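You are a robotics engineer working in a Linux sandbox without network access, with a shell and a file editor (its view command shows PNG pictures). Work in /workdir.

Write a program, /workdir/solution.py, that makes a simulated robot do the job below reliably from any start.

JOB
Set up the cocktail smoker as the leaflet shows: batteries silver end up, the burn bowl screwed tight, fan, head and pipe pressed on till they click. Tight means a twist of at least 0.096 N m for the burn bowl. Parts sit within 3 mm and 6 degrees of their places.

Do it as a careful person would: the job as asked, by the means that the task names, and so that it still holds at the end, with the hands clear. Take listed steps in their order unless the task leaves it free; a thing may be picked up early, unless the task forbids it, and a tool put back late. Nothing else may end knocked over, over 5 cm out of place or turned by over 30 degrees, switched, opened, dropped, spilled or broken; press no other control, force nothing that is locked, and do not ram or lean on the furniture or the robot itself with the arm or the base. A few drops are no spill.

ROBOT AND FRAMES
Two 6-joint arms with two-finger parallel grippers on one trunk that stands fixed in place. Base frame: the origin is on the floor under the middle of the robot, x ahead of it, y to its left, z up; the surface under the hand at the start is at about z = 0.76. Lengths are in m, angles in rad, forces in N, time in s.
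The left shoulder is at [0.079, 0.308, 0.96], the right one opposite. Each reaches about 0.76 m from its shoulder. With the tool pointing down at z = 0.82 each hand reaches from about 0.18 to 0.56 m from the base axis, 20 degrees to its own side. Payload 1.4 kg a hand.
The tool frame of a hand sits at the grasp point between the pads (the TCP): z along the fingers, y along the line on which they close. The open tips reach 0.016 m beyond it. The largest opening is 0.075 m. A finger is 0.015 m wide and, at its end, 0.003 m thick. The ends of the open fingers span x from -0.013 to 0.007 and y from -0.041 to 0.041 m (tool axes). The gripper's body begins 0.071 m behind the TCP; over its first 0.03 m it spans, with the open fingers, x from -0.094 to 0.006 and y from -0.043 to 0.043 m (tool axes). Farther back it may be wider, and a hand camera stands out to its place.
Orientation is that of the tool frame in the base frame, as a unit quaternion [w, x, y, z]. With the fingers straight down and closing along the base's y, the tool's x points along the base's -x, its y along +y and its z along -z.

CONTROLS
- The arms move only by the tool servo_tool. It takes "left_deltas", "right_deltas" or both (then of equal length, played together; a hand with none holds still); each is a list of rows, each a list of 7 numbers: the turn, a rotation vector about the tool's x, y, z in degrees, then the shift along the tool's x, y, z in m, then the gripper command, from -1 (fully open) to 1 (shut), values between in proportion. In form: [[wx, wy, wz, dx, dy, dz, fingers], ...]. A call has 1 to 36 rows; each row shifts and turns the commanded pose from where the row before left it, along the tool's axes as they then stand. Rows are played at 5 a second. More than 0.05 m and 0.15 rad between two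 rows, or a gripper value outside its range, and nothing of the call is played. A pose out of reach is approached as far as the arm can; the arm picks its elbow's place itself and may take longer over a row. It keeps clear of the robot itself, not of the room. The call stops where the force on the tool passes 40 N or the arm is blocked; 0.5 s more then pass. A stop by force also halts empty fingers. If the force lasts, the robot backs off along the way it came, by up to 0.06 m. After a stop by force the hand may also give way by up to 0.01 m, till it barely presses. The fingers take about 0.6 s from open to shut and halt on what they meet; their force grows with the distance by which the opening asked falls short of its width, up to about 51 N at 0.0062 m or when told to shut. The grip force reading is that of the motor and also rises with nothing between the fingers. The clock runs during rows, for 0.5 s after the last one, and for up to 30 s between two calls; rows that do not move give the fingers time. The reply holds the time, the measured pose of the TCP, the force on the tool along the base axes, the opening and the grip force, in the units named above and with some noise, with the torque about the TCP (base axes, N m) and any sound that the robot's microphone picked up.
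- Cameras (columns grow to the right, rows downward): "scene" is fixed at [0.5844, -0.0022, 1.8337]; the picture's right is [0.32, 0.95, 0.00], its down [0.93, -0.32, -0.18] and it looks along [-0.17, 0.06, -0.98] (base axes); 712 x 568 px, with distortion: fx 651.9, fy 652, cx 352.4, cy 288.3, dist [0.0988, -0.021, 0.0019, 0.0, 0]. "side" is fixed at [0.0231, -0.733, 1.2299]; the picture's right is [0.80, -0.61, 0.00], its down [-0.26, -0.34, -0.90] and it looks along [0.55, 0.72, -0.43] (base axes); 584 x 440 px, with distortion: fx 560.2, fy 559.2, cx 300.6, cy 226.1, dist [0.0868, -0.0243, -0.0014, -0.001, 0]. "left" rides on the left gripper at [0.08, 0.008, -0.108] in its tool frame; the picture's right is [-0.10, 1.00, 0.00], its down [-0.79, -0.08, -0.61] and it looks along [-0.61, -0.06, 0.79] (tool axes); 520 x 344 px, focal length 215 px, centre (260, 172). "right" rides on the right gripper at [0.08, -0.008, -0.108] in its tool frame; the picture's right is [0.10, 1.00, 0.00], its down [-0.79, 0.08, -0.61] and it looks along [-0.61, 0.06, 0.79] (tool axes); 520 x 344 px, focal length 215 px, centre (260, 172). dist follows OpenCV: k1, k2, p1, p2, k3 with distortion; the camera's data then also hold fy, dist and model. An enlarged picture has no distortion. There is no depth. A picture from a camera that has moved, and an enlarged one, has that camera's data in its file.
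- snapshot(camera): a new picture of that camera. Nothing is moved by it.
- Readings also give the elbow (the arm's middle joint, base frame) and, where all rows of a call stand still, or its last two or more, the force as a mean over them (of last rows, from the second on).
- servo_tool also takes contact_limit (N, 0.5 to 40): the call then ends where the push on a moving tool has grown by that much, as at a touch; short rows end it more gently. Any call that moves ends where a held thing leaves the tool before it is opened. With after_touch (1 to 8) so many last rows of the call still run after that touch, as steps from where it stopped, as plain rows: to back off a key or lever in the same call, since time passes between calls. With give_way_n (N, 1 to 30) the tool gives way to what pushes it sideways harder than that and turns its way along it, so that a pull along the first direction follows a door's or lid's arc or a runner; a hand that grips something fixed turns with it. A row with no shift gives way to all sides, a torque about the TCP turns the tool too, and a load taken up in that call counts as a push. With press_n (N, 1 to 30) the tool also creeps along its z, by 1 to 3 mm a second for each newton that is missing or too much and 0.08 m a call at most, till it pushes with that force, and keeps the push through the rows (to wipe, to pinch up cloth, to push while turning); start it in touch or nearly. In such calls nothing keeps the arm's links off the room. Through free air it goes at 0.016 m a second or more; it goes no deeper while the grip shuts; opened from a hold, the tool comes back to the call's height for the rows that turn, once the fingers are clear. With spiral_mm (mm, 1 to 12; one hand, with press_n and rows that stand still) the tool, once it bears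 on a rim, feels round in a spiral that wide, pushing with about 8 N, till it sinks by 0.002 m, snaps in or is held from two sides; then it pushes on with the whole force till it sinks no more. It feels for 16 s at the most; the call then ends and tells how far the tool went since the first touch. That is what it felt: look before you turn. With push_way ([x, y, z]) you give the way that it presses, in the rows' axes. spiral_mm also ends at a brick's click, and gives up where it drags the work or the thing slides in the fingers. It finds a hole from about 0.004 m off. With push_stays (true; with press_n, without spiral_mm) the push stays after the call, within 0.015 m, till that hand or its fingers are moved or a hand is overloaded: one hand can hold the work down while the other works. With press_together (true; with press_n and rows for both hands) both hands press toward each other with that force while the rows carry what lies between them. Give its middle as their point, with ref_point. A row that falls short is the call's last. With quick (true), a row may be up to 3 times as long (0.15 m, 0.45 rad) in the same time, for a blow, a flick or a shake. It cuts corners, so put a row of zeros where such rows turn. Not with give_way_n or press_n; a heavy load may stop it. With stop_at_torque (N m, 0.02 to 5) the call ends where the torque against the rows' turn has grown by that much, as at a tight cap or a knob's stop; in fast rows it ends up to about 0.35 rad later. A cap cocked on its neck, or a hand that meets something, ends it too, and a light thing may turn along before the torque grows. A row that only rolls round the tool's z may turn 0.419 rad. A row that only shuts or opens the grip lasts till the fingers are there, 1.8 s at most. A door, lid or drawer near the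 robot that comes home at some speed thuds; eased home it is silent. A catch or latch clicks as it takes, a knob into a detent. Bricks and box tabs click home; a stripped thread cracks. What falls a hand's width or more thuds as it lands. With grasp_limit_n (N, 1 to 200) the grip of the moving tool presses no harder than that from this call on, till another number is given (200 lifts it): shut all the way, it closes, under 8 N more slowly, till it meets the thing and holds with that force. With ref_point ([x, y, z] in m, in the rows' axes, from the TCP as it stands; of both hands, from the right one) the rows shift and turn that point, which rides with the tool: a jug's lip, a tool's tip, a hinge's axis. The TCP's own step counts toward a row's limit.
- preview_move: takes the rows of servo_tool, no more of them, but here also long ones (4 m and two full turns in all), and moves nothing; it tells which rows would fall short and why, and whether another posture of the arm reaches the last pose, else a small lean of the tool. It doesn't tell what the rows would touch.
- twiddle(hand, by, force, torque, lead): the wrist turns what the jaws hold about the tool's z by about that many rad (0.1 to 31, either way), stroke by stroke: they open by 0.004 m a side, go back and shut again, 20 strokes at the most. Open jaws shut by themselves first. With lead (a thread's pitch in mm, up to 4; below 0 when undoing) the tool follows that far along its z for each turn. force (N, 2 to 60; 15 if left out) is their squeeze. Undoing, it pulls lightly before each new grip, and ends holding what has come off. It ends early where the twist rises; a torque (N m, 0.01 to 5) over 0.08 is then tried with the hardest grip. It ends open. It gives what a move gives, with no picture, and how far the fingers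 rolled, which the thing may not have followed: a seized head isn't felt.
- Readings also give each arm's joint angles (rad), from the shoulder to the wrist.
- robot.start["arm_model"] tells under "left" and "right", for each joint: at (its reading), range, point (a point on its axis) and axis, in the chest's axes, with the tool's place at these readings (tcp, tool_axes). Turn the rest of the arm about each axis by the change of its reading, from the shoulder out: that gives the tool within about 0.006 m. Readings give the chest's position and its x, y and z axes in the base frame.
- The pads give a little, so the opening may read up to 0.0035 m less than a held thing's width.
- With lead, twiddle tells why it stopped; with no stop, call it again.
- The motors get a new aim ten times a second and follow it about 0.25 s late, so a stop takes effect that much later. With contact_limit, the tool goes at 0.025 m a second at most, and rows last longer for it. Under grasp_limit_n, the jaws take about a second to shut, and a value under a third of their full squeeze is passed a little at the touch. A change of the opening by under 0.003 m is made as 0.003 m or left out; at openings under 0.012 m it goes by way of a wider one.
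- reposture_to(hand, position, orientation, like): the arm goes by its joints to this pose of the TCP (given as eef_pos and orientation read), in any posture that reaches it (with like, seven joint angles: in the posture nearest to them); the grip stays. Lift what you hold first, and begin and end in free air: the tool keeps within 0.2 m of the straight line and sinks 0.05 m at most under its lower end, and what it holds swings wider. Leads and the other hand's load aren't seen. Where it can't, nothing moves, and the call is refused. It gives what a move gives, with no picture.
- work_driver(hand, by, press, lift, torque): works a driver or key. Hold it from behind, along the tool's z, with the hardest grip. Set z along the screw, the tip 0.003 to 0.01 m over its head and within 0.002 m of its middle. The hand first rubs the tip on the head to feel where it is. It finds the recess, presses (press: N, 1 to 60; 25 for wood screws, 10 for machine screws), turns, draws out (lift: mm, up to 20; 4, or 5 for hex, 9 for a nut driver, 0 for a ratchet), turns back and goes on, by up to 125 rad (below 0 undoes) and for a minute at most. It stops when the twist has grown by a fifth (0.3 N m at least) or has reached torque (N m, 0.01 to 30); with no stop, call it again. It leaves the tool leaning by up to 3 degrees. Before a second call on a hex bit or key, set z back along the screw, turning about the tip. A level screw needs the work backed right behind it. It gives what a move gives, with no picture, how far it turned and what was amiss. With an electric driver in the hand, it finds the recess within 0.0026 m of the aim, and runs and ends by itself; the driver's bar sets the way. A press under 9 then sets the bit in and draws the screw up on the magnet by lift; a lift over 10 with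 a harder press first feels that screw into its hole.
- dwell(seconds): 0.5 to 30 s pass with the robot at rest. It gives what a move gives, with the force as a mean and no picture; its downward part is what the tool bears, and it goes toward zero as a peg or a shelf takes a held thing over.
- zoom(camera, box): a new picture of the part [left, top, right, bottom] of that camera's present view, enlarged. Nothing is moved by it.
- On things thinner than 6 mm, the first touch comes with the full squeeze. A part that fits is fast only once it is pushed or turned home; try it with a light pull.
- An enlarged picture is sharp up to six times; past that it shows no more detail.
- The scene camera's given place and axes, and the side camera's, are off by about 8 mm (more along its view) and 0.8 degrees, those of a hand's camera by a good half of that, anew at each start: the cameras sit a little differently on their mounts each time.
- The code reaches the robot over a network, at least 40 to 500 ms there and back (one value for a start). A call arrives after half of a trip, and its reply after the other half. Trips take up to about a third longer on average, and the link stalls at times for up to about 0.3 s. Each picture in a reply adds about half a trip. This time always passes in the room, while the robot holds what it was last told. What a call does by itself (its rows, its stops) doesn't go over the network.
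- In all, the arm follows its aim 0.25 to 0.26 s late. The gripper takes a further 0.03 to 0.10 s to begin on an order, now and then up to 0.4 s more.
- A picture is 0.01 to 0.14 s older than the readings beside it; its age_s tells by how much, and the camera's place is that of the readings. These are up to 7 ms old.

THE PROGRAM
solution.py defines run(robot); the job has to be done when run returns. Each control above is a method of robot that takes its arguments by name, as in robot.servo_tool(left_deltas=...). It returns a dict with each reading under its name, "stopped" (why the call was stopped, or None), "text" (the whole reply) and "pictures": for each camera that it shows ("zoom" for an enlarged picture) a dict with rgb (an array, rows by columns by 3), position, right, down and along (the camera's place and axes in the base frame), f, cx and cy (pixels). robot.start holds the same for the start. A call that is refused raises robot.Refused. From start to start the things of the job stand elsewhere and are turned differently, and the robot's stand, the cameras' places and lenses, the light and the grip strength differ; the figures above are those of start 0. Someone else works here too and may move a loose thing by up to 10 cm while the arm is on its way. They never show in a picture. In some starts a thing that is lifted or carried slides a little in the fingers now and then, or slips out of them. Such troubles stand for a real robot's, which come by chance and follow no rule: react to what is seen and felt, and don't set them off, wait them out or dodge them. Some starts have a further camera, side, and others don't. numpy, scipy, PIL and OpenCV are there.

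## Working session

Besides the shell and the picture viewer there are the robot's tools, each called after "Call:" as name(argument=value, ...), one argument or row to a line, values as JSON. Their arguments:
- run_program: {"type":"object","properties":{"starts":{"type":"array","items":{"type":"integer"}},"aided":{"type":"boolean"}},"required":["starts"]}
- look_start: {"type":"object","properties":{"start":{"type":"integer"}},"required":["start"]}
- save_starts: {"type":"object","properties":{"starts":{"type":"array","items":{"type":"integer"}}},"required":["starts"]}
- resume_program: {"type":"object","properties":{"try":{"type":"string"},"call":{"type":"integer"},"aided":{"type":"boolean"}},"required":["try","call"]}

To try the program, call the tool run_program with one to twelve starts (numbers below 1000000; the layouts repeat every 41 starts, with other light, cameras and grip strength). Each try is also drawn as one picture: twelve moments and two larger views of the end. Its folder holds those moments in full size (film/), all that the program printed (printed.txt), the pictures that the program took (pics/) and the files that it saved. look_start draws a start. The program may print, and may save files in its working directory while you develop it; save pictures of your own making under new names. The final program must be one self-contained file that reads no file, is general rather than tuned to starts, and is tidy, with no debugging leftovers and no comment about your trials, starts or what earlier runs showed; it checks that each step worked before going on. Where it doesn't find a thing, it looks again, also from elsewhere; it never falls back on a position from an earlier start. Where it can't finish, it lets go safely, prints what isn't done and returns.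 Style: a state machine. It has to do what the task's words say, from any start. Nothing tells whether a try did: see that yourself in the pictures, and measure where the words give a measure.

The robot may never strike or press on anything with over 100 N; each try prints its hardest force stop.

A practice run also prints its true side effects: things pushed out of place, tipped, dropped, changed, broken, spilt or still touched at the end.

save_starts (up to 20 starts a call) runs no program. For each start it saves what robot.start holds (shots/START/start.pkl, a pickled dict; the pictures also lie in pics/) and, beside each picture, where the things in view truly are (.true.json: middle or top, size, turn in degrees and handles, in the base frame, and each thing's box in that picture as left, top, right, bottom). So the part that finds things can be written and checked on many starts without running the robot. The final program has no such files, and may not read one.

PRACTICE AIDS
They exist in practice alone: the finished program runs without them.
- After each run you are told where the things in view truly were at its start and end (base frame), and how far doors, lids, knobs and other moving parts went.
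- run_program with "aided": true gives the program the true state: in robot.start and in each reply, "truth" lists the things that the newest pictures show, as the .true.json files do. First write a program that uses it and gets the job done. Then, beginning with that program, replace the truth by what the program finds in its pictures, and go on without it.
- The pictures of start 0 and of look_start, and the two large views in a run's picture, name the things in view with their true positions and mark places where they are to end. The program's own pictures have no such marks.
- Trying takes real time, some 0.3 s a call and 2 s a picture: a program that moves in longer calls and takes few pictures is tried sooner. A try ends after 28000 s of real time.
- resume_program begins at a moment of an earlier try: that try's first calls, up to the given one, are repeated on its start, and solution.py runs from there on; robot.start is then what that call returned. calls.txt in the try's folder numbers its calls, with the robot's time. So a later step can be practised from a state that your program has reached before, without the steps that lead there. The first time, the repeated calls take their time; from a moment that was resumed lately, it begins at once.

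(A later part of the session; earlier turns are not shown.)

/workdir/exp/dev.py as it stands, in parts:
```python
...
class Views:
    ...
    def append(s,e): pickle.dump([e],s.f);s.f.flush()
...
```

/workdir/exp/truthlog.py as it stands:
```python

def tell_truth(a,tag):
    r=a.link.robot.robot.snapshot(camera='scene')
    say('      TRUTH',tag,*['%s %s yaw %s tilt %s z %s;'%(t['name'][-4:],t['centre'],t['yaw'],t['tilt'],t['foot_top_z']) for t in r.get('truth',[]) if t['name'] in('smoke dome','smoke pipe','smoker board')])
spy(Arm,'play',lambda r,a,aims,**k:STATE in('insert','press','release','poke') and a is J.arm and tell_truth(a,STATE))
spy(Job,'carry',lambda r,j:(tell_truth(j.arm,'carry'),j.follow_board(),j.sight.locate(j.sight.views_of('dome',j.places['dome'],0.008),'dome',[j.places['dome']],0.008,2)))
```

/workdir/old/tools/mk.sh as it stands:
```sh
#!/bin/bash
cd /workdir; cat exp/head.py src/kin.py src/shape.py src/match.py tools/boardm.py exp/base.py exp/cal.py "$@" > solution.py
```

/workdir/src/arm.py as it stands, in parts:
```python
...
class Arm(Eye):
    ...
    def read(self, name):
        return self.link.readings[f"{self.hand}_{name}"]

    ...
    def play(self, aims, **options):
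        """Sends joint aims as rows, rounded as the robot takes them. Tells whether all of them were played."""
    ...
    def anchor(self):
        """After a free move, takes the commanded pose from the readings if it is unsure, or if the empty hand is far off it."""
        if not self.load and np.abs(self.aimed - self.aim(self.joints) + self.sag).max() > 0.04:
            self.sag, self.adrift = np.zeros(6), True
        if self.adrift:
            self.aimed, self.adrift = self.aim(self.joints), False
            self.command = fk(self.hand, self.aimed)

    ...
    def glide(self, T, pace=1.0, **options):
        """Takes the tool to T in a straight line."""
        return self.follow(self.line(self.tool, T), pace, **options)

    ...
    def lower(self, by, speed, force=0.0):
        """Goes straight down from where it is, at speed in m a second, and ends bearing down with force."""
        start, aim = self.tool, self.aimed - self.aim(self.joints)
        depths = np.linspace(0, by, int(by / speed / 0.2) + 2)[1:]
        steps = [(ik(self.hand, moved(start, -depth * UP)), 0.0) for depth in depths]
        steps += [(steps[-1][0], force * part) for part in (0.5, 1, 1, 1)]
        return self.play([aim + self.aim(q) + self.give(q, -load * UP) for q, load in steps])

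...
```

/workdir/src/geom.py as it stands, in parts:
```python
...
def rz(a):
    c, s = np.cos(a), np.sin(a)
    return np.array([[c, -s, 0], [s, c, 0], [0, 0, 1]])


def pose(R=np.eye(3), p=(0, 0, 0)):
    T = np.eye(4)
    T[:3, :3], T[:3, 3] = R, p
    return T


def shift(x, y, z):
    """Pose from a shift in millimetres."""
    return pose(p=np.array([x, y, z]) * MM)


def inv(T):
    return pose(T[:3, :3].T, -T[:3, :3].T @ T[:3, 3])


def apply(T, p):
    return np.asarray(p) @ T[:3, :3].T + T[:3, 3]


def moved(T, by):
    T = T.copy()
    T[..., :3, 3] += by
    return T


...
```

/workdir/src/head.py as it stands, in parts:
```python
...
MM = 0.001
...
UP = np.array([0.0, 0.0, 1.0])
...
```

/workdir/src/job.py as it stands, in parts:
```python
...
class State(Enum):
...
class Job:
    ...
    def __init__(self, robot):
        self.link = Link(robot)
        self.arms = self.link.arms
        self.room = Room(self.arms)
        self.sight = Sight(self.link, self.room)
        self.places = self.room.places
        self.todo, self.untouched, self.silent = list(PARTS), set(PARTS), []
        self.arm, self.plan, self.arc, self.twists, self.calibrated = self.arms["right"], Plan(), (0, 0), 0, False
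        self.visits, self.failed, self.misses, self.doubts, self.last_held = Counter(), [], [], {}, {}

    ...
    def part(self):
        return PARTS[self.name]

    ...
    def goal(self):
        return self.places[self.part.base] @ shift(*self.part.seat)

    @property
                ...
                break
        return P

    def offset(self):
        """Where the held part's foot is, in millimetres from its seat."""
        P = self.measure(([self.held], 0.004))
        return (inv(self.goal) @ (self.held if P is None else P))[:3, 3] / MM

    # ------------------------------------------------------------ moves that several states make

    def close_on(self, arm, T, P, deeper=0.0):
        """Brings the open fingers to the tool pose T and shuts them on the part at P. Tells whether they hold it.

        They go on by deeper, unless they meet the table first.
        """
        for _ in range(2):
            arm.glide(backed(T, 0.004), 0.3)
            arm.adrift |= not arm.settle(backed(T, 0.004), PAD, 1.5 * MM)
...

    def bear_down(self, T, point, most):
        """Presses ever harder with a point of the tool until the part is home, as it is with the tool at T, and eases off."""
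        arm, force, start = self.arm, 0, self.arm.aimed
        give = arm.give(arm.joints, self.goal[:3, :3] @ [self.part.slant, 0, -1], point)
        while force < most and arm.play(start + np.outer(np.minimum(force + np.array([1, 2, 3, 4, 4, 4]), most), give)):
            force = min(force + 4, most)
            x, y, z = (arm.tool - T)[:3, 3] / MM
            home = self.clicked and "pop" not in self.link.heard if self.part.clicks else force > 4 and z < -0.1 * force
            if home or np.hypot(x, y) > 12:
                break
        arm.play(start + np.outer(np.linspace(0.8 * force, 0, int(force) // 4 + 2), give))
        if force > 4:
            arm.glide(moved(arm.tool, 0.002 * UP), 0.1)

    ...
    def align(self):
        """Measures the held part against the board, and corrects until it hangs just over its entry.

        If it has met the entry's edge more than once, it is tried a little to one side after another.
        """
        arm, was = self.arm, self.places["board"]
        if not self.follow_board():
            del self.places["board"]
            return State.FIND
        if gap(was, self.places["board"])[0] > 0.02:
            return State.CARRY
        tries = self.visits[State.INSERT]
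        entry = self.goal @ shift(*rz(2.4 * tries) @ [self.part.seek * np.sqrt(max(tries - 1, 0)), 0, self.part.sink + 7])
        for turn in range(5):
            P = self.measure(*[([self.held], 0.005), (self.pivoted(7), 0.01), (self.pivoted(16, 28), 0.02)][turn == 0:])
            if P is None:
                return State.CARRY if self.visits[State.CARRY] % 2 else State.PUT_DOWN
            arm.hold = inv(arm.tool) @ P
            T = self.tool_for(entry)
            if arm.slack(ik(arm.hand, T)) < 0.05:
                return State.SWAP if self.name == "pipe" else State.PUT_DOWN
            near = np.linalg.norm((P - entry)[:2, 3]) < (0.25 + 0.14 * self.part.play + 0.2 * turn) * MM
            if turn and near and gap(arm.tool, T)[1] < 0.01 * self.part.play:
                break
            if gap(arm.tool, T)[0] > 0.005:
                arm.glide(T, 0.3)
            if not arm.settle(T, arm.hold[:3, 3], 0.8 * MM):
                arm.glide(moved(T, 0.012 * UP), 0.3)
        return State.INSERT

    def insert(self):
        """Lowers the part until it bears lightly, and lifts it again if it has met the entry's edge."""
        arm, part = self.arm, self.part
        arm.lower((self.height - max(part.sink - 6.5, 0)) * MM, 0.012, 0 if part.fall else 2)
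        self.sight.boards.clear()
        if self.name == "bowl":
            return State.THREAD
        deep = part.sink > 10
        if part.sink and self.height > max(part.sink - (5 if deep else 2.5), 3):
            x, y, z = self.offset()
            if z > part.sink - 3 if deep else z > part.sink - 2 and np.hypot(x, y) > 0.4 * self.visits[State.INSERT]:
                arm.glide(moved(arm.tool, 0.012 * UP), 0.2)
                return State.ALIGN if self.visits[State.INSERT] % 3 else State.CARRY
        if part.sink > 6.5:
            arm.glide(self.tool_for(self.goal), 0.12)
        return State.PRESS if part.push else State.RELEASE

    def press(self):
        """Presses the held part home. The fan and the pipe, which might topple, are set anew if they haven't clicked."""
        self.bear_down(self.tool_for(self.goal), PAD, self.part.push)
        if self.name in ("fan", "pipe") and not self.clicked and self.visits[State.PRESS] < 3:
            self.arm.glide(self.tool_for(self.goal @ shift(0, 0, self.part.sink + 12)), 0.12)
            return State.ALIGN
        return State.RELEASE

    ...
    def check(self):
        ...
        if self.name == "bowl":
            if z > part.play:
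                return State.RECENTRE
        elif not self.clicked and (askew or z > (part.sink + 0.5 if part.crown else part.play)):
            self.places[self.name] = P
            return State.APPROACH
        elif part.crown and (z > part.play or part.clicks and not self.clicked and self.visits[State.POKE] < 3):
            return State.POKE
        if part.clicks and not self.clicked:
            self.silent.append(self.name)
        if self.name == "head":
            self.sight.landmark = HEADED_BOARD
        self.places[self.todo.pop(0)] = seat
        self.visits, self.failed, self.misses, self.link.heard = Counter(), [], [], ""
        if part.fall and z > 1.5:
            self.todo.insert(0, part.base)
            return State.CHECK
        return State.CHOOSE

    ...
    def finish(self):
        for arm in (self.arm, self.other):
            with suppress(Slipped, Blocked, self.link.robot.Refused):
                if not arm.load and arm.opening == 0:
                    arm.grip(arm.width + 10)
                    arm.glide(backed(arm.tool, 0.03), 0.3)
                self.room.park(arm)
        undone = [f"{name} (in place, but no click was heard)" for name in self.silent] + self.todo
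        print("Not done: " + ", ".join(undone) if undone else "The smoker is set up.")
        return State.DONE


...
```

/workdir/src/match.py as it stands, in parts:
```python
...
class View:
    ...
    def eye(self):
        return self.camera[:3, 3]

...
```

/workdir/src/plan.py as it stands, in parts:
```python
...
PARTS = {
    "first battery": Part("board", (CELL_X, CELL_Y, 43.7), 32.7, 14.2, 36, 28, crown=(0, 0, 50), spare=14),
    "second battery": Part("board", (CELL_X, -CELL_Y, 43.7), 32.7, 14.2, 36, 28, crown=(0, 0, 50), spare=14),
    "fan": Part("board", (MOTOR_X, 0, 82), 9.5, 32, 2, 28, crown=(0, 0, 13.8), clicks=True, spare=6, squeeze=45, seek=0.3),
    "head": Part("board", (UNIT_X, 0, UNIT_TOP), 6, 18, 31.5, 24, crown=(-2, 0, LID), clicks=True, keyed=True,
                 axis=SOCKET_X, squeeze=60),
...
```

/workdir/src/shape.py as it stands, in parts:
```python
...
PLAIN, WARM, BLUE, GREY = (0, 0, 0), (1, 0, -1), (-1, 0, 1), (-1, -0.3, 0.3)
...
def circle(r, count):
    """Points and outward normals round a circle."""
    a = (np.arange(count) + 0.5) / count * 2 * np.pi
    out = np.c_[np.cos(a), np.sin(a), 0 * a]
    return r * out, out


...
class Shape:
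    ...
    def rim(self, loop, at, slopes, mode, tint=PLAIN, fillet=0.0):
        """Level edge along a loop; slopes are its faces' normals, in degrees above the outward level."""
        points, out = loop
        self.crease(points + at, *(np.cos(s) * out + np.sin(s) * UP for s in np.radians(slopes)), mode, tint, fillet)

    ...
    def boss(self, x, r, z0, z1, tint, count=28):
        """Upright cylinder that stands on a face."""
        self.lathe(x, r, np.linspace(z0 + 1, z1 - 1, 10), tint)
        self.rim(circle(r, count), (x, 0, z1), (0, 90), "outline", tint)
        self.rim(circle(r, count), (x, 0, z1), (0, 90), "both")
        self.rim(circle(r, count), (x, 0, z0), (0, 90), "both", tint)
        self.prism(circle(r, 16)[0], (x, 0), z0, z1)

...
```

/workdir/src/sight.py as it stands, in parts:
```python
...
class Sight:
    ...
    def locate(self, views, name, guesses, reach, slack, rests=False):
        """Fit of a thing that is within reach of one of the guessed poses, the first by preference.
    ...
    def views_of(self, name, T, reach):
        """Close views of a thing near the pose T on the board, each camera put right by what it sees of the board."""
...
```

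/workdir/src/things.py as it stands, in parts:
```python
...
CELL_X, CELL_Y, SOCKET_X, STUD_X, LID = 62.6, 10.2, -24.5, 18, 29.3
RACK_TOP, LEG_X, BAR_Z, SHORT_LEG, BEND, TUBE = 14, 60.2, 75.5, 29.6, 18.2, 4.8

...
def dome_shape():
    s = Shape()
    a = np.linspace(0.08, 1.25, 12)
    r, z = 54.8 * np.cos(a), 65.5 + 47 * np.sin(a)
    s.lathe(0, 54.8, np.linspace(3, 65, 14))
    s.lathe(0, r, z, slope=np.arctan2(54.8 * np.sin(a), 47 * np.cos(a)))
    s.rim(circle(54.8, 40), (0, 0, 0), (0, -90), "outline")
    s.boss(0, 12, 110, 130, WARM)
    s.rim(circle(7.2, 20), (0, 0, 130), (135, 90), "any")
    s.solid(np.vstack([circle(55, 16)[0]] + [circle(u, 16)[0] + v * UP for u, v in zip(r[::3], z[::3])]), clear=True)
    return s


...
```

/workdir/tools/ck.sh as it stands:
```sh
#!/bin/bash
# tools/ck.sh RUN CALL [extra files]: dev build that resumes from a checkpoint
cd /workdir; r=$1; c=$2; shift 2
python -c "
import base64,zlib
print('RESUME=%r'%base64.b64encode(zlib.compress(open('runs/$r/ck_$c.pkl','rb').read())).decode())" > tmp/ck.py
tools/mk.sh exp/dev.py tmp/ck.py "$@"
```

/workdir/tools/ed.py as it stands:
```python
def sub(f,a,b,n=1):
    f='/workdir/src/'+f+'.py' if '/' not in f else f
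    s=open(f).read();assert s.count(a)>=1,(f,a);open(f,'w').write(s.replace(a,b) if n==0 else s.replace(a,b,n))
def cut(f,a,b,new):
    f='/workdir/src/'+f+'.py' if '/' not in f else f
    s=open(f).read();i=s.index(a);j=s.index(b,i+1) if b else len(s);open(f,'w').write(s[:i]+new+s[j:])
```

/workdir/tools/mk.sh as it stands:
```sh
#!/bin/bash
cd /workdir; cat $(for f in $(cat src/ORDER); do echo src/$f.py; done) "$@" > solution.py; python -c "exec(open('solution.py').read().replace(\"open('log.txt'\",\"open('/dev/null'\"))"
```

```bash
cd /workdir && cat > tmp/p4.py <<'E'
import glob,re,numpy as np
rows=[]
for d in sorted(glob.glob('runs/0[345][0-9]_start*')):
    if d<'runs/037' or '045_' in d: continue
    try: s=open(d+'/log.txt').read()
    except: continue
    n=re.findall(r"== check \['dome'\].*?locate dome (\S+) (\d+).*?goal \[(.*?) deg \| (.*?) mm\] (\d)",s,re.S)
    h=re.findall(r"== check \['head'\].*?locate head (\S+) (\d+).*?goal \[(.*?) deg \| (.*?) mm\] (\d)",s,re.S)
    a=re.findall(r"locate pipe (\S+)[^\n]*goal \[([^\n]*?) deg \| ([^\n]*?) mm\] \d\n== insert \['pipe'\](.*?)==",s,re.S)
    if not n or not a or not h: continue
    pl=re.findall(r"play \[(\S+) (\S+) (\S+) deg \| (\S+) (\S+) (\S+) mm\] F \[(.*?)\] M \[(\S+),",a[0][3])
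    f=lambda t:np.array(t.split(),float)
    at=lambda r,p,q:p+np.cross(np.radians(r),q)
    top=at(f(n[-1][2])*[1,1,0],f(n[-1][3]),[0,0,125])[:2]+[0.9,0]
    sock=at(f(h[-1][2]),f(h[-1][3]),[-24.5,0,44])[:2]
    sh=at(f(a[0][1]),f(a[0][2]),[-60.2,0,29.6])[:2]; lo=at(f(a[0][1]),f(a[0][2]),[60.2,0,0])[:2]
    rows.append((float(pl[-1][5])>8,d[5:].replace('start',''),top,sock,sh,lo,pl))
for c,d,top,sock,sh,lo,pl in sorted(rows,key=lambda r:(r[0],np.hypot(*(r[4]-r[2])))):
    print('CAUGHT' if c else '      ',d.ljust(8),'top %5.1f %5.1f sock %5.1f %5.1f | short-top %5.1f %5.1f  long %5.1f %5.1f'%(*top,*sock,*(sh-top),*lo),'z',[p[5] for p in pl],'y',pl[0][4],'M',[p[7] for p in pl])
print(np.mean([r[2] for r in rows],0),np.std([r[2] for r in rows],0),np.mean([r[3] for r in rows],0),np.std([r[3] for r in rows],0))
E
python tmp/p4.py
```

```text
       038_47   top   0.4  -0.7 sock  -0.7  -0.6 | short-top   0.1   0.0  long   0.4  -0.7 z ['3.4', '0.7'] y -3.1 M ['0.03', '0.03']
       049_107  top  -0.0  -0.0 sock   0.4   0.6 | short-top  -0.1   0.1  long   0.0  -0.4 z ['11.4', '1.1'] y 1.1 M ['0.05', '0.01']
       038_43   top  -0.7  -0.4 sock   0.1   0.9 | short-top  -0.2   0.1  long  -0.9   0.0 z ['4.7', '1.5'] y -2.9 M ['-0.03', '-0.06']
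       043_90   top  -0.9   0.8 sock  -0.6  -0.4 | short-top   0.3   0.1  long  -0.6   0.5 z ['2.3', '0.6'] y -3.2 M ['0.02', '-0.07']
       039_59   top   0.1  -0.1 sock  -0.7  -0.2 | short-top   0.2   0.2  long   0.2  -0.2 z ['2.3', '2.6'] y -3.4 M ['-0.01', '-0.02']
       042_84   top  -0.5   0.1 sock  -0.5  -0.4 | short-top   0.0   0.3  long  -0.6   0.5 z ['5.0', '1.0'] y -1.8 M ['0.04', '-0.02']
       051_125  top   0.3  -0.9 sock  -1.0   0.3 | short-top   0.3   0.2  long   0.6  -0.4 z ['5.4', '2.6'] y -2.0 M ['0.02', '-0.1']
       043_98   top  -0.1  -0.4 sock   0.4  -0.4 | short-top  -0.2   0.3  long  -0.5  -0.5 z ['8.0', '1.6'] y -2.0 M ['0.02', '-0.03']
       052_127  top   0.5  -0.6 sock  -0.4  -0.1 | short-top   0.2   0.5  long   0.7  -0.4 z ['6.3', '2.9'] y -1.9 M ['-0.03', '-0.02']
       039_57   top   0.5  -0.2 sock   0.4  -0.4 | short-top  -0.3   0.4  long   0.3  -0.0 z ['0.6', '0.6'] y -4.3 M ['-0.04', '-0.02']
       043_100  top   0.2   0.1 sock  -0.6   0.1 | short-top  -0.4  -0.4  long  -0.3  -0.2 z ['11.2', '1.9'] y -1.2 M ['-0.01', '-0.02']
       049_104  top  -0.5   0.3 sock   0.2  -0.8 | short-top   0.2  -0.7  long  -0.3  -0.5 z ['0.4', '0.9'] y -3.2 M ['0.0', '-0.03']
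       043_99   top  -0.7  -0.6 sock  -1.0  -0.4 | short-top   0.7   0.3  long  -0.1   0.0 z ['5.7', '2.2'] y -2.5 M ['-0.02', '0.01']
       042_89   top   0.8  -0.8 sock   0.3  -0.4 | short-top  -0.6   0.6  long   0.1  -0.1 z ['12.5', '3.2'] y -0.3 M ['0.12', '0.06']
       038_18   top  -0.3  -0.3 sock  -0.8  -0.4 | short-top   0.7   0.5  long   0.2   0.1 z ['3.6', '1.4'] y -1.7 M ['-0.05', '-0.01']
       043_91   top   1.2   0.6 sock   0.4   0.0 | short-top  -0.8  -0.4  long   0.5  -0.4 z ['5.0', '2.4'] y -1.2 M ['0.01', '0.0']
       051_124  top   0.5   0.3 sock  -0.6   0.1 | short-top  -0.6  -0.6  long  -0.0   0.1 z ['11.9', '6.9'] y 0.0 M ['0.06', '0.03']
       052_141  top   0.1  -0.2 sock  -0.6  -0.1 | short-top  -0.6   0.7  long  -0.4   0.1 z ['2.4', '1.4'] y -3.0 M ['0.05', '-0.04']
       042_88   top  -0.1   0.4 sock  -0.5  -0.5 | short-top  -0.6  -0.7  long  -0.7   0.0 z ['0.6', '1.3'] y -4.2 M ['-0.07', '-0.07']
       049_103  top   0.2   0.2 sock   0.1   0.8 | short-top  -0.9   0.3  long  -0.6   0.1 z ['9.3', '1.5'] y -0.2 M ['0.0', '-0.04']
       043_95   top  -0.8  -0.1 sock   0.5   0.9 | short-top   0.9   0.4  long   0.2  -0.9 z ['12.5', '2.7'] y -0.1 M ['0.03', '0.02']
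       049_105  top  -0.3   0.2 sock   0.4  -0.3 | short-top   0.5  -0.9  long   0.0  -0.7 z ['2.4', '1.4'] y -3.5 M ['0.01', '-0.04']
       049_67   top   0.1  -0.9 sock  -0.5  -0.5 | short-top  -0.7   0.8  long  -0.8  -0.4 z ['11.9', '3.7'] y -0.7 M ['0.07', '0.01']
       043_96   top  -0.6   0.6 sock  -1.0   0.1 | short-top   0.5  -1.0  long  -0.0   0.1 z ['2.0', '1.5'] y -3.2 M ['0.02', '-0.05']
       042_82   top  -0.5   0.2 sock  -0.1   0.6 | short-top   1.0  -0.4  long   0.4  -0.1 z ['7.6', '3.9'] y -2.4 M ['-0.01', '-0.05']
       042_58   top  -0.1  -0.2 sock  -0.8  -0.4 | short-top   0.0   1.1  long   0.1  -0.8 z ['11.7', '1.4'] y -0.3 M ['0.02', '0.03']
       037_41   top   0.1  -0.6 sock  -0.0  -0.6 | short-top  -0.2   1.1  long  -0.2   0.4 z ['2.5', '2.1'] y -3.4 M ['-0.01', '-0.01']
       039_56   top   0.8   0.4 sock  -0.7  -0.1 | short-top  -1.2   0.2  long  -0.5   0.7 z ['1.0', '1.5'] y -3.9 M ['-0.08', '-0.03']
       042_87   top  -0.4  -1.1 sock  -0.0   1.3 | short-top   0.2   1.2  long  -0.1   0.3 z ['7.1', '2.1'] y -2.0 M ['-0.05', '-0.02']
       051_130  top   0.5  -1.1 sock  -0.0   0.3 | short-top  -1.0   0.8  long  -0.6   0.2 z ['3.3', '0.7'] y -3.1 M ['0.04', '-0.06']
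       039_45   top   0.0  -1.4 sock  -1.1  -0.2 | short-top  -0.4   1.2  long  -0.2   0.9 z ['2.4', '2.3'] y -3.5 M ['0.01', '-0.07']
       052_139  top   0.9   0.4 sock   0.2  -0.4 | short-top  -0.4  -1.2  long   0.0  -0.6 z ['0.9', '1.0'] y -4.1 M ['-0.07', '0.03']
       043_101  top   0.8   1.4 sock  -0.2   0.0 | short-top  -0.9  -0.9  long  -0.1  -0.1 z ['11.7', '3.2'] y 1.6 M ['0.13', '0.01']
       043_94   top   0.9   0.8 sock   0.5  -0.4 | short-top  -1.3  -0.3  long  -0.3  -0.5 z ['5.3', '1.8'] y -1.8 M ['0.02', '-0.06']
       049_70   top   1.5   0.6 sock   0.1  -0.0 | short-top  -1.3  -0.1  long   0.2   0.3 z ['4.4', '0.8'] y -2.9 M ['0.07', '-0.04']
       039_51   top   0.5  -0.3 sock   0.4  -0.6 | short-top  -1.0   1.0  long  -0.4  -0.1 z ['3.2', '1.9'] y -3.4 M ['0.0', '0.01']
       042_86   top   1.6   0.6 sock  -0.1   0.6 | short-top  -1.4  -0.4  long   0.3  -0.7 z ['11.3', '1.6'] y -0.3 M ['-0.01', '0.0']
       039_54   top   1.6   0.8 sock   0.3  -0.2 | short-top  -1.5  -0.2  long   0.3  -0.3 z ['10.2', '1.7'] y 0.3 M ['0.01', '-0.04']
       042_83   top   0.3   1.3 sock  -0.2  -0.4 | short-top  -0.1  -1.5  long   0.3  -0.3 z ['0.5', '1.5'] y -3.3 M ['-0.03', '-0.07']
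       039_49   top  -1.4   0.7 sock  -0.2  -0.5 | short-top   1.5  -0.5  long   0.2   0.3 z ['4.2', '1.7'] y -2.2 M ['0.0', '-0.05']
       052_135  top   1.6  -0.8 sock   0.3  -0.0 | short-top  -1.6   0.4  long   0.1  -0.4 z ['8.4', '5.6'] y -1.2 M ['0.03', '-0.02']
       049_68   top   0.1  -1.2 sock  -0.7  -0.3 | short-top  -0.5   1.6  long  -0.4  -0.6 z ['12.6', '5.1'] y -1.4 M ['0.02', '0.0']
       049_69   top   1.4   0.8 sock  -0.3  -0.5 | short-top  -1.5  -0.9  long  -0.1  -0.2 z ['2.2', '1.7'] y -2.9 M ['0.0', '-0.02']
       052_131  top   0.6   1.8 sock   0.0  -0.5 | short-top  -0.5  -1.7  long   0.1   0.2 z ['2.2', '1.8'] y -1.6 M ['0.02', '-0.04']
       051_128  top  -0.5  -1.6 sock  -0.4   0.2 | short-top   0.6   1.8  long   0.0   0.5 z ['11.4', '1.8'] y -0.5 M ['-0.04', '0.03']
       052_136  top   0.3   2.1 sock   0.5  -0.3 | short-top  -0.2  -1.9  long   0.1  -0.0 z ['5.2', '1.7'] y -1.5 M ['0.06', '0.05']
       051_134  top   1.4   1.4 sock   0.3  -0.4 | short-top  -1.6  -1.1  long  -0.1   0.2 z ['3.5', '2.9'] y -1.9 M ['0.01', '-0.01']
       052_129  top   1.7   0.8 sock   0.0   0.0 | short-top  -1.6  -1.0  long   0.1   0.0 z ['1.9', '1.6'] y -3.7 M ['-0.02', '-0.01']
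       037_42   top   1.3   0.9 sock   0.4  -0.4 | short-top  -2.1  -0.6  long  -0.7  -0.5 z ['13.0', '5.5'] y -0.0 M ['0.1', '0.05']
       043_92   top   1.2  -1.5 sock   0.4   0.5 | short-top  -1.6   1.4  long  -0.3   0.1 z ['2.5', '2.0'] y -2.3 M ['0.0', '-0.08']
       039_48   top   1.4   2.2 sock   0.4  -0.1 | short-top  -1.4  -1.9  long   0.0   0.7 z ['1.7', '0.6'] y -3.0 M ['0.02', '-0.07']
       038_44   top   0.2   2.3 sock   0.3  -0.3 | short-top  -0.4  -2.5  long  -0.2  -0.2 z ['10.1', '3.5'] y -1.1 M ['-0.04', '0.0']
       042_60   top  -0.4   3.0 sock   0.5  -0.4 | short-top   0.5  -2.7  long   0.2  -0.3 z ['4.9', '3.8'] y -1.2 M ['0.05', '0.04']
       038_50   top   2.1   1.5 sock   0.4  -0.0 | short-top  -2.4  -1.4  long  -0.4   0.2 z ['2.1', '1.8'] y -2.0 M ['-0.02', '-0.02']
       052_142  top   2.0   1.0 sock   0.5  -0.1 | short-top  -2.2  -1.6  long  -0.2  -0.5 z ['1.2', '2.2'] y -3.0 M ['0.04', '0.0']
       051_123  top   1.8   2.6 sock   0.5   0.0 | short-top  -1.4  -3.0  long   0.4  -1.0 z ['11.4', '4.2'] y -1.6 M ['0.0', '0.0']
CAUGHT 042_51   top  -0.6   0.1 sock   0.5  -0.2 | short-top   0.0  -0.2  long  -0.6   0.0 z ['12.5', '12.1'] y -0.5 M ['-0.01', '-0.02']
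CAUGHT 051_133  top  -0.4  -0.1 sock  -0.8   0.1 | short-top  -0.1   0.3  long  -0.6   0.6 z ['13.2', '9.9'] y 0.2 M ['0.0', '0.03']
CAUGHT 037_13   top  -0.1  -1.0 sock  -0.8  -0.2 | short-top  -0.5   0.3  long  -0.5  -0.3 z ['13.4', '12.9'] y 2.0 M ['0.08', '0.08']
CAUGHT 037_17   top   0.1  -0.7 sock  -0.4  -0.3 | short-top   0.1   1.2  long   0.1   0.1 z ['12.6', '13.0'] y 0.1 M ['0.08', '0.09']
CAUGHT 043_93   top  -0.5  -0.5 sock   0.1  -0.2 | short-top   0.6   1.1  long   0.3  -0.0 z ['11.8', '11.8'] y -0.3 M ['0.03', '-0.02']
CAUGHT 049_66   top   1.6   0.7 sock  -0.2   0.8 | short-top  -1.2  -0.4  long   0.4  -0.1 z ['12.9', '12.3'] y -0.2 M ['0.08', '-0.03']
CAUGHT 039_52   top  -0.1  -0.3 sock  -0.6  -0.0 | short-top  -0.2   1.3  long  -0.2   0.6 z ['12.5', '12.3'] y 0.3 M ['0.1', '0.0']
CAUGHT 049_106  top  -0.9  -0.9 sock   0.0   0.0 | short-top   1.2   0.9  long   0.4  -0.1 z ['11.8', '10.0'] y 0.8 M ['0.05', '0.08']
CAUGHT 051_126  top   0.8   0.8 sock  -0.2   0.2 | short-top  -0.2  -1.6  long   0.6  -0.8 z ['12.5', '12.6'] y 0.9 M ['0.06', '0.04']
CAUGHT 052_132  top  -0.8  -0.6 sock   0.4   1.9 | short-top   1.7   0.3  long   0.8  -0.3 z ['11.8', '11.9'] y 0.4 M ['0.03', '0.0']
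CAUGHT 052_137  top   2.0   0.1 sock  -1.0   0.1 | short-top  -2.0  -0.2  long  -0.1   0.1 z ['13.3', '13.2'] y 1.7 M ['0.05', '0.08']
CAUGHT 052_138  top   1.8  -0.4 sock  -0.2   0.1 | short-top  -2.0   0.5  long  -0.2   0.1 z ['13.9', '14.0'] y 1.0 M ['0.09', '0.0']
CAUGHT 039_55   top  -1.0  -1.0 sock  -0.8   0.2 | short-top   1.4   1.7  long   0.5   0.8 z ['13.0', '13.0'] y 1.3 M ['0.02', '0.05']
CAUGHT 049_65   top   1.8   1.5 sock  -0.1  -0.3 | short-top  -1.9  -1.2  long   0.0  -0.2 z ['12.3', '13.1'] y -0.5 M ['0.1', '0.0']
CAUGHT 042_85   top   1.2   0.7 sock   0.3  -0.3 | short-top  -1.9  -1.2  long  -0.6  -0.2 z ['12.3', '12.5'] y -0.1 M ['0.12', '0.06']
CAUGHT 052_140  top  -1.9  -0.5 sock  -0.8   0.0 | short-top   2.1   0.9  long   0.1   0.3 z ['10.2', '9.7'] y -0.8 M ['0.03', '0.09']
CAUGHT 039_53   top  -1.3  -1.5 sock  -0.9  -0.2 | short-top   1.2   2.4  long   0.1   0.7 z ['12.7', '12.6'] y 2.0 M ['-0.02', '-0.03']
CAUGHT 043_97   top   1.0   3.1 sock   0.2  -0.6 | short-top  -0.9  -2.9  long   0.0   0.3 z ['12.3', '12.4'] y 0.6 M ['-0.05', '0.01']
[0.34424382 0.20115062] [0.91964313 1.0592308 ] [-0.14118496 -0.0625382 ] [0.4845619  0.46394541]
```

View /workdir/tmp/a.png

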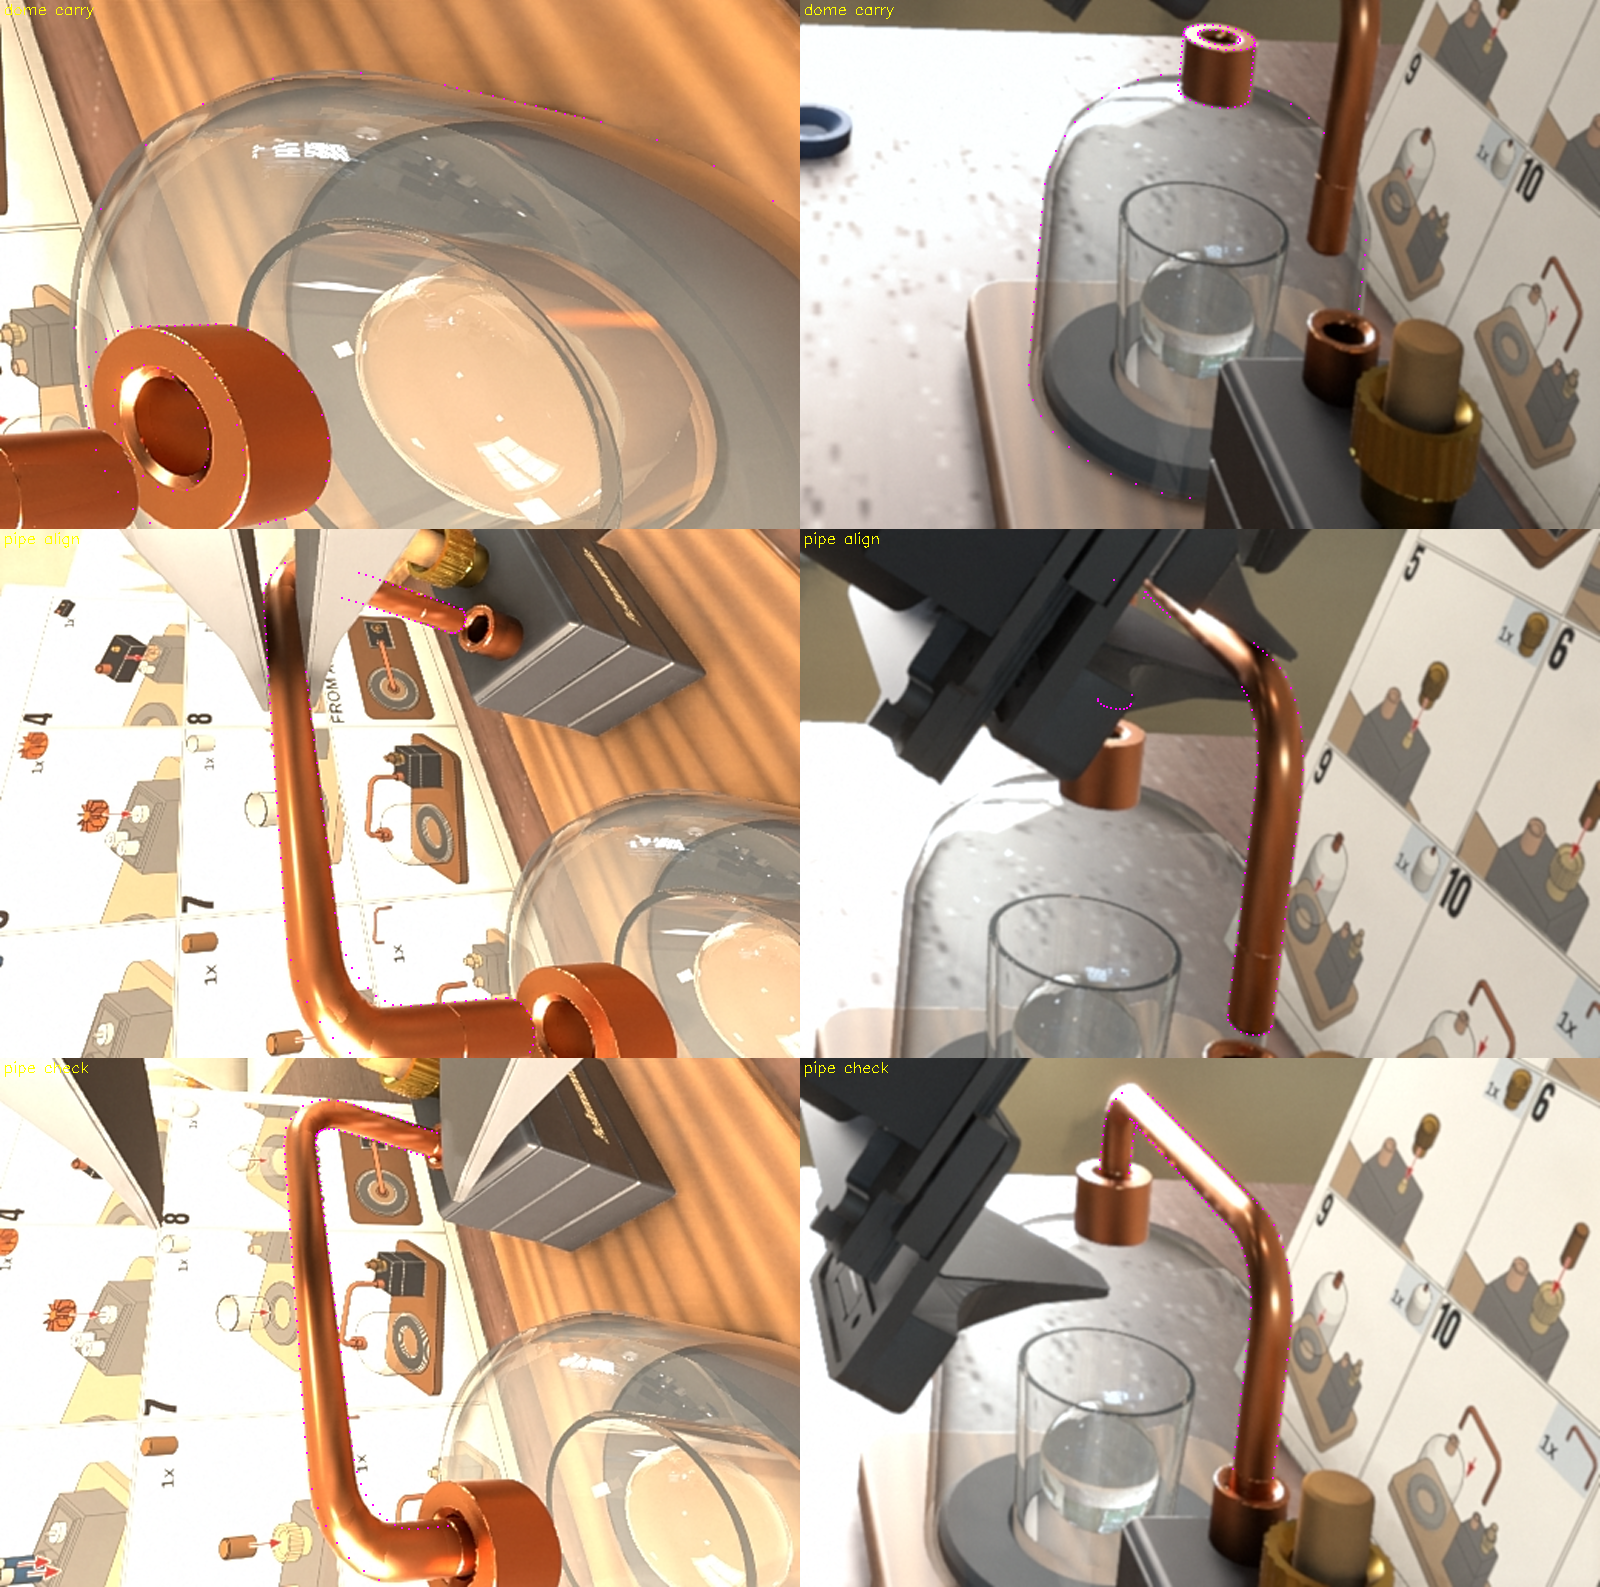

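```bash
cd /workdir && sed -n '/def travel/,$p' src/room.py && cat tools/ed.py && sed -n 1,101p src/geom.py | grep -n "^def \|^[A-Z]"
```

```text
    def travel(self, arm, T, margin=0.03):
        if not arm.follow(self.route(arm, ik(arm.hand, T), margin), 0.8 if arm.load else 1.2):
            raise Blocked
        arm.anchor()

    def hover(self, arm, x, y, z, tilt):
        """Takes the hand to a place in the air on its own side, facing away from its shoulder."""
        spot = np.array([x, y * SIDE[arm.hand], z])
        T = pose(tool_axes(bearing(arm.hand, spot), tilt), spot)
        if gap(arm.tool, T)[0] > 0.02:
            self.travel(arm, T, 0.04)

    def park(self, arm):
        self.hover(arm, 0.2, 0.44, 1.08, 0.55)
def sub(f,a,b,n=1):
    f='/workdir/src/'+f+'.py' if '/' not in f else f
    s=open(f).read();assert s.count(a)>=1,(f,a);open(f,'w').write(s.replace(a,b) if n==0 else s.replace(a,b,n))
def cut(f,a,b,new):
    f='/workdir/src/'+f+'.py' if '/' not in f else f
    s=open(f).read();i=s.index(a);j=s.index(b,i+1) if b else len(s);open(f,'w').write(s[:i]+new+s[j:])
5:def unit(v):
10:def dots(a, b):
14:def rot(v):
18:def rotvec(R):
22:def rx(a):
27:def ry(a):
32:def rz(a):
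37:def pose(R=np.eye(3), p=(0, 0, 0)):
43:def shift(x, y, z):
48:def inv(T):
52:def apply(T, p):
56:def moved(T, by):
62:def turned(T, R, about):
66:def between(A, B, part):
71:def gap(A, B):
76:def yaw_of(T):
80:def on_ground(T, height):
84:def twist(x):
89:def untwist(T):
93:def adjoint(T):
99:def spread(turn, slide):
```

```bash
cd /workdir && python - <<'E'
exec(open('tools/ed.py').read())
sub('job','''        self.todo, self.untouched, self.silent = list(PARTS), set(PARTS), []
''','''        self.todo, self.untouched, self.flaws, self.aside = list(PARTS), set(PARTS), [], np.eye(4)
''')
sub('job','''        return self.places[self.part.base] @ shift(*self.part.seat)
''','''        return self.places[self.part.base] @ shift(*self.part.seat) @ self.aside
''')
sub('job','''    # ------------------------------------------------------------ moves that several states make
''','''    def heed_collar(self):
        """Shifts and turns the pipe's goal part of the way to where the dome's collar is seen, as the dome has some play."""
        D, self.aside = self.places["dome"], np.eye(4)
        fit = self.sight.locate(self.sight.views_of("dome", D, 0.006), "dome", [D], 0.006, 2)
        if fit.support > 0.55:
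            x, y = np.clip(apply(inv(self.goal) @ fit.pose, COLLAR * MM * UP)[:2] / MM + [LEG_X, 0], -2.5, 2.5)
            self.aside = shift(0.4 * x, 0.35 * y, 0) @ pose(rz(-0.35 * y / LEG_X))

    # ------------------------------------------------------------ moves that several states make
''')
sub('job','''        tries = self.visits[State.INSERT]
        entry =''','''        if self.name == "pipe":
            self.heed_collar()
        tries = self.visits[State.INSERT]
        entry =''')
cut('job','''        deep = part.sink > 10
''','''        if part.sink > 6.5:''','''        if self.caught():
            arm.glide(moved(arm.tool, max(part.sink + 10 - self.height, 12) * MM * UP), 0.2)
            return State.ALIGN if self.visits[State.INSERT] % 3 else State.CARRY
''')
sub('job','''    def bear_down(self''','''    def caught(self):
        """Tells whether the lowered part rests on its entry's edge. The pipe, with two legs to enter, is first urged on."""
        sink, tries = self.part.sink, self.visits[State.INSERT]
        if self.name == "pipe":
            if self.height > 3.5:
                self.arm.lower(0, 0.012, min(2 + tries, 4))
            return self.height > 3.5 and tries < 8
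        if not sink or self.height <= max(sink - (5 if sink > 10 else 2.5), 3):
            return False
        x, y, z = self.offset()
        return z > sink - 3 if sink > 10 else z > sink - 2 and np.hypot(x, y) > 0.4 * tries

    def bear_down(self''')
sub('job','''self.part.sink + 12)), 0.12)
''','''self.part.sink + self.part.over)), 0.12)
            self.arm.anchor()
''')
sub('job','''        if part.clicks and not self.clicked:
            self.silent.append(self.name)
''','''        if part.clicks and (askew or not self.clicked):
            self.flaws.append(f"{self.name} ({'it has clicked, but sits askew' if askew else 'no click was heard'})")
''')
sub('job','''        undone = [f"{name} (in place, but no click was heard)" for name in self.silent] + self.todo
''','''        undone = self.flaws + self.todo
''')
sub('things','''RACK_TOP, LEG_X, BAR_Z, SHORT_LEG, BEND, TUBE = 14, 60.2, 75.5, 29.6, 18.2, 4.8''','''RACK_TOP, LEG_X, BAR_Z, SHORT_LEG, BEND, TUBE, COLLAR = 14, 60.2, 75.5, 29.6, 18.2, 4.8, 130''')
sub('things','''    s.boss(0, 12, 110, 130, WARM)
    s.rim(circle(7.2, 20), (0, 0, 130), (135, 90), "any")''','''    s.boss(0, 12, 110, COLLAR, WARM)
    s.rim(circle(7.2, 20), (0, 0, COLLAR), (135, 90), "any")''')
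E
python - <<'E'
import re,glob
# how often would a clicked part be reported askew?
for n in ('fan','head','pipe'):
    v=[]
    for d in sorted(glob.glob('/workdir/runs/0[345][0-9]_start*')):
        if d<'/workdir/runs/037' or '045_' in d: continue
        try: s=open(d+'/log.txt').read()
        except: continue
        m=re.findall(r"== check \['%s'\][^=]*?locate %s (\S+).*?goal \[(.*?) deg \| (.*?) mm"%(n,n),s,re.S)
        if m:
            r=[float(x) for x in m[-1][1].split()];p=[float(x) for x in m[-1][2].split()]
            v.append((round((p[0]**2+p[1]**2)**.5,1),round((r[0]**2+r[1]**2)**.5,1),m[-1][0],d[-12:]))
    print(n,len(v),sorted(v)[-4:],sorted(v,key=lambda x:x[1])[-3:])
E
sed -i '/^spy(Job,.carry/d' exp/truthlog.py; tools/ck.sh 052_start140 770 exp/truthlog.py
```

```text
fan 80 [(0.8, 0.7, '0.67', '/039_start46'), (0.9, 0.5, '0.69', '052_start139'), (1.0, 0.4, '0.67', '051_start128'), (1.6, 2.1, '0.62', '/043_start94')] [(0.4, 1.1, '0.68', '/043_start98'), (0.2, 1.3, '0.66', '/042_start46'), (1.6, 2.1, '0.62', '/043_start94')]
head 81 [(0.5, 1.5, '0.76', '/042_start58'), (0.6, 1.3, '0.71', '/042_start88'), (2.1, 1.0, '0.83', '/047_start63'), (2.6, 1.2, '0.76', '/048_start62')] [(0.2, 1.9, '0.71', '/042_start87'), (0.3, 1.9, '0.69', '049_start103'), (0.2, 2.6, '0.74', '052_start132')]
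pipe 75 [(2.3, 0.7, '0.80', '/049_start69'), (2.3, 1.6, '0.76', '/039_start49'), (2.9, 1.5, '0.79', '/042_start82'), (3.2, 0.5, '0.68', '052_start140')] [(2.0, 1.9, '0.76', '049_start104'), (1.7, 2.0, '0.77', '051_start133'), (1.4, 2.2, '0.64', '052_start137')]
```

Call:
resume_program(
  try="052_start140",
  call=770,
  aided=true,
)

```text
start 140: the program ran to its end; ended at 1623 s after 140 calls; force stops 0; side effects: none; picture: runs/054_start140/film.png
truly, at the start (base frame, m): battery middle [0.53, -0.182, 0.799], turned -68.0 degrees; battery middle [0.549, -0.23, 0.799], turned -68.0 degrees; oak pellet middle [0.569, -0.279, 0.789], turned -68.0 degrees; rocks glass middle [0.474, 0.214, 0.792], turned -92.0 degrees; ice ball middle [0.423, 0.319, 0.783], turned -89.0 degrees; smoke dome middle [0.608, 0.31, 0.825], turned -86.0 degrees; fan wheel middle [0.374, -0.101, 0.767], turned -122.0 degrees; smoker head middle [0.423, -0.252, 0.782], turned -89.0 degrees; burn bowl middle [0.389, -0.378, 0.773], turned -82.0 degrees; smoke pipe middle [0.655, -0.318, 0.815], turned 90.0 degrees; saucer middle [0.212, -0.818, 0.93], turned 179.0 degrees; smoker board middle [0.548, 0.024, 0.806], turned -91.0 degrees; ice mould middle [0.423, 0.319, 0.765], turned -89.0 degrees; shot glass middle [0.027, -0.823, 0.95], turned 179.0 degrees; top left island unit drawer middle [-0.026, -0.739, 0.783], slid to 0.0 (shut 0.0, open 0.475); hibiscus bottle middle [0.527, -0.704, 0.793], turned 2.0 degrees
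truly, at the end (base frame, m): oak pellet middle [0.545, -0.078, 0.89], turned -49.0 degrees; rocks glass middle [0.55, 0.084, 0.812], turned -114.0 degrees; ice ball middle [0.551, 0.085, 0.81], turned -120.0 degrees; smoke dome middle [0.549, 0.084, 0.845], turned -103.0 degrees; smoker head middle [0.545, -0.06, 0.857], turned -91.0 degrees; burn bowl middle [0.545, -0.078, 0.876], turned 101.0 degrees; smoke pipe middle [0.547, 0.024, 0.904], turned -91.0 degrees; ice mould middle [0.423, 0.319, 0.765], turned -89.0 degrees; saucer middle [0.212, -0.818, 0.93], turned 179.0 degrees
truly, parts that move: top left island unit drawer slides from 0 (shut) to 475 (open) mm: 0 at the start, 0 to 0 on the way, 0 at the end
The smoker is set up.
```

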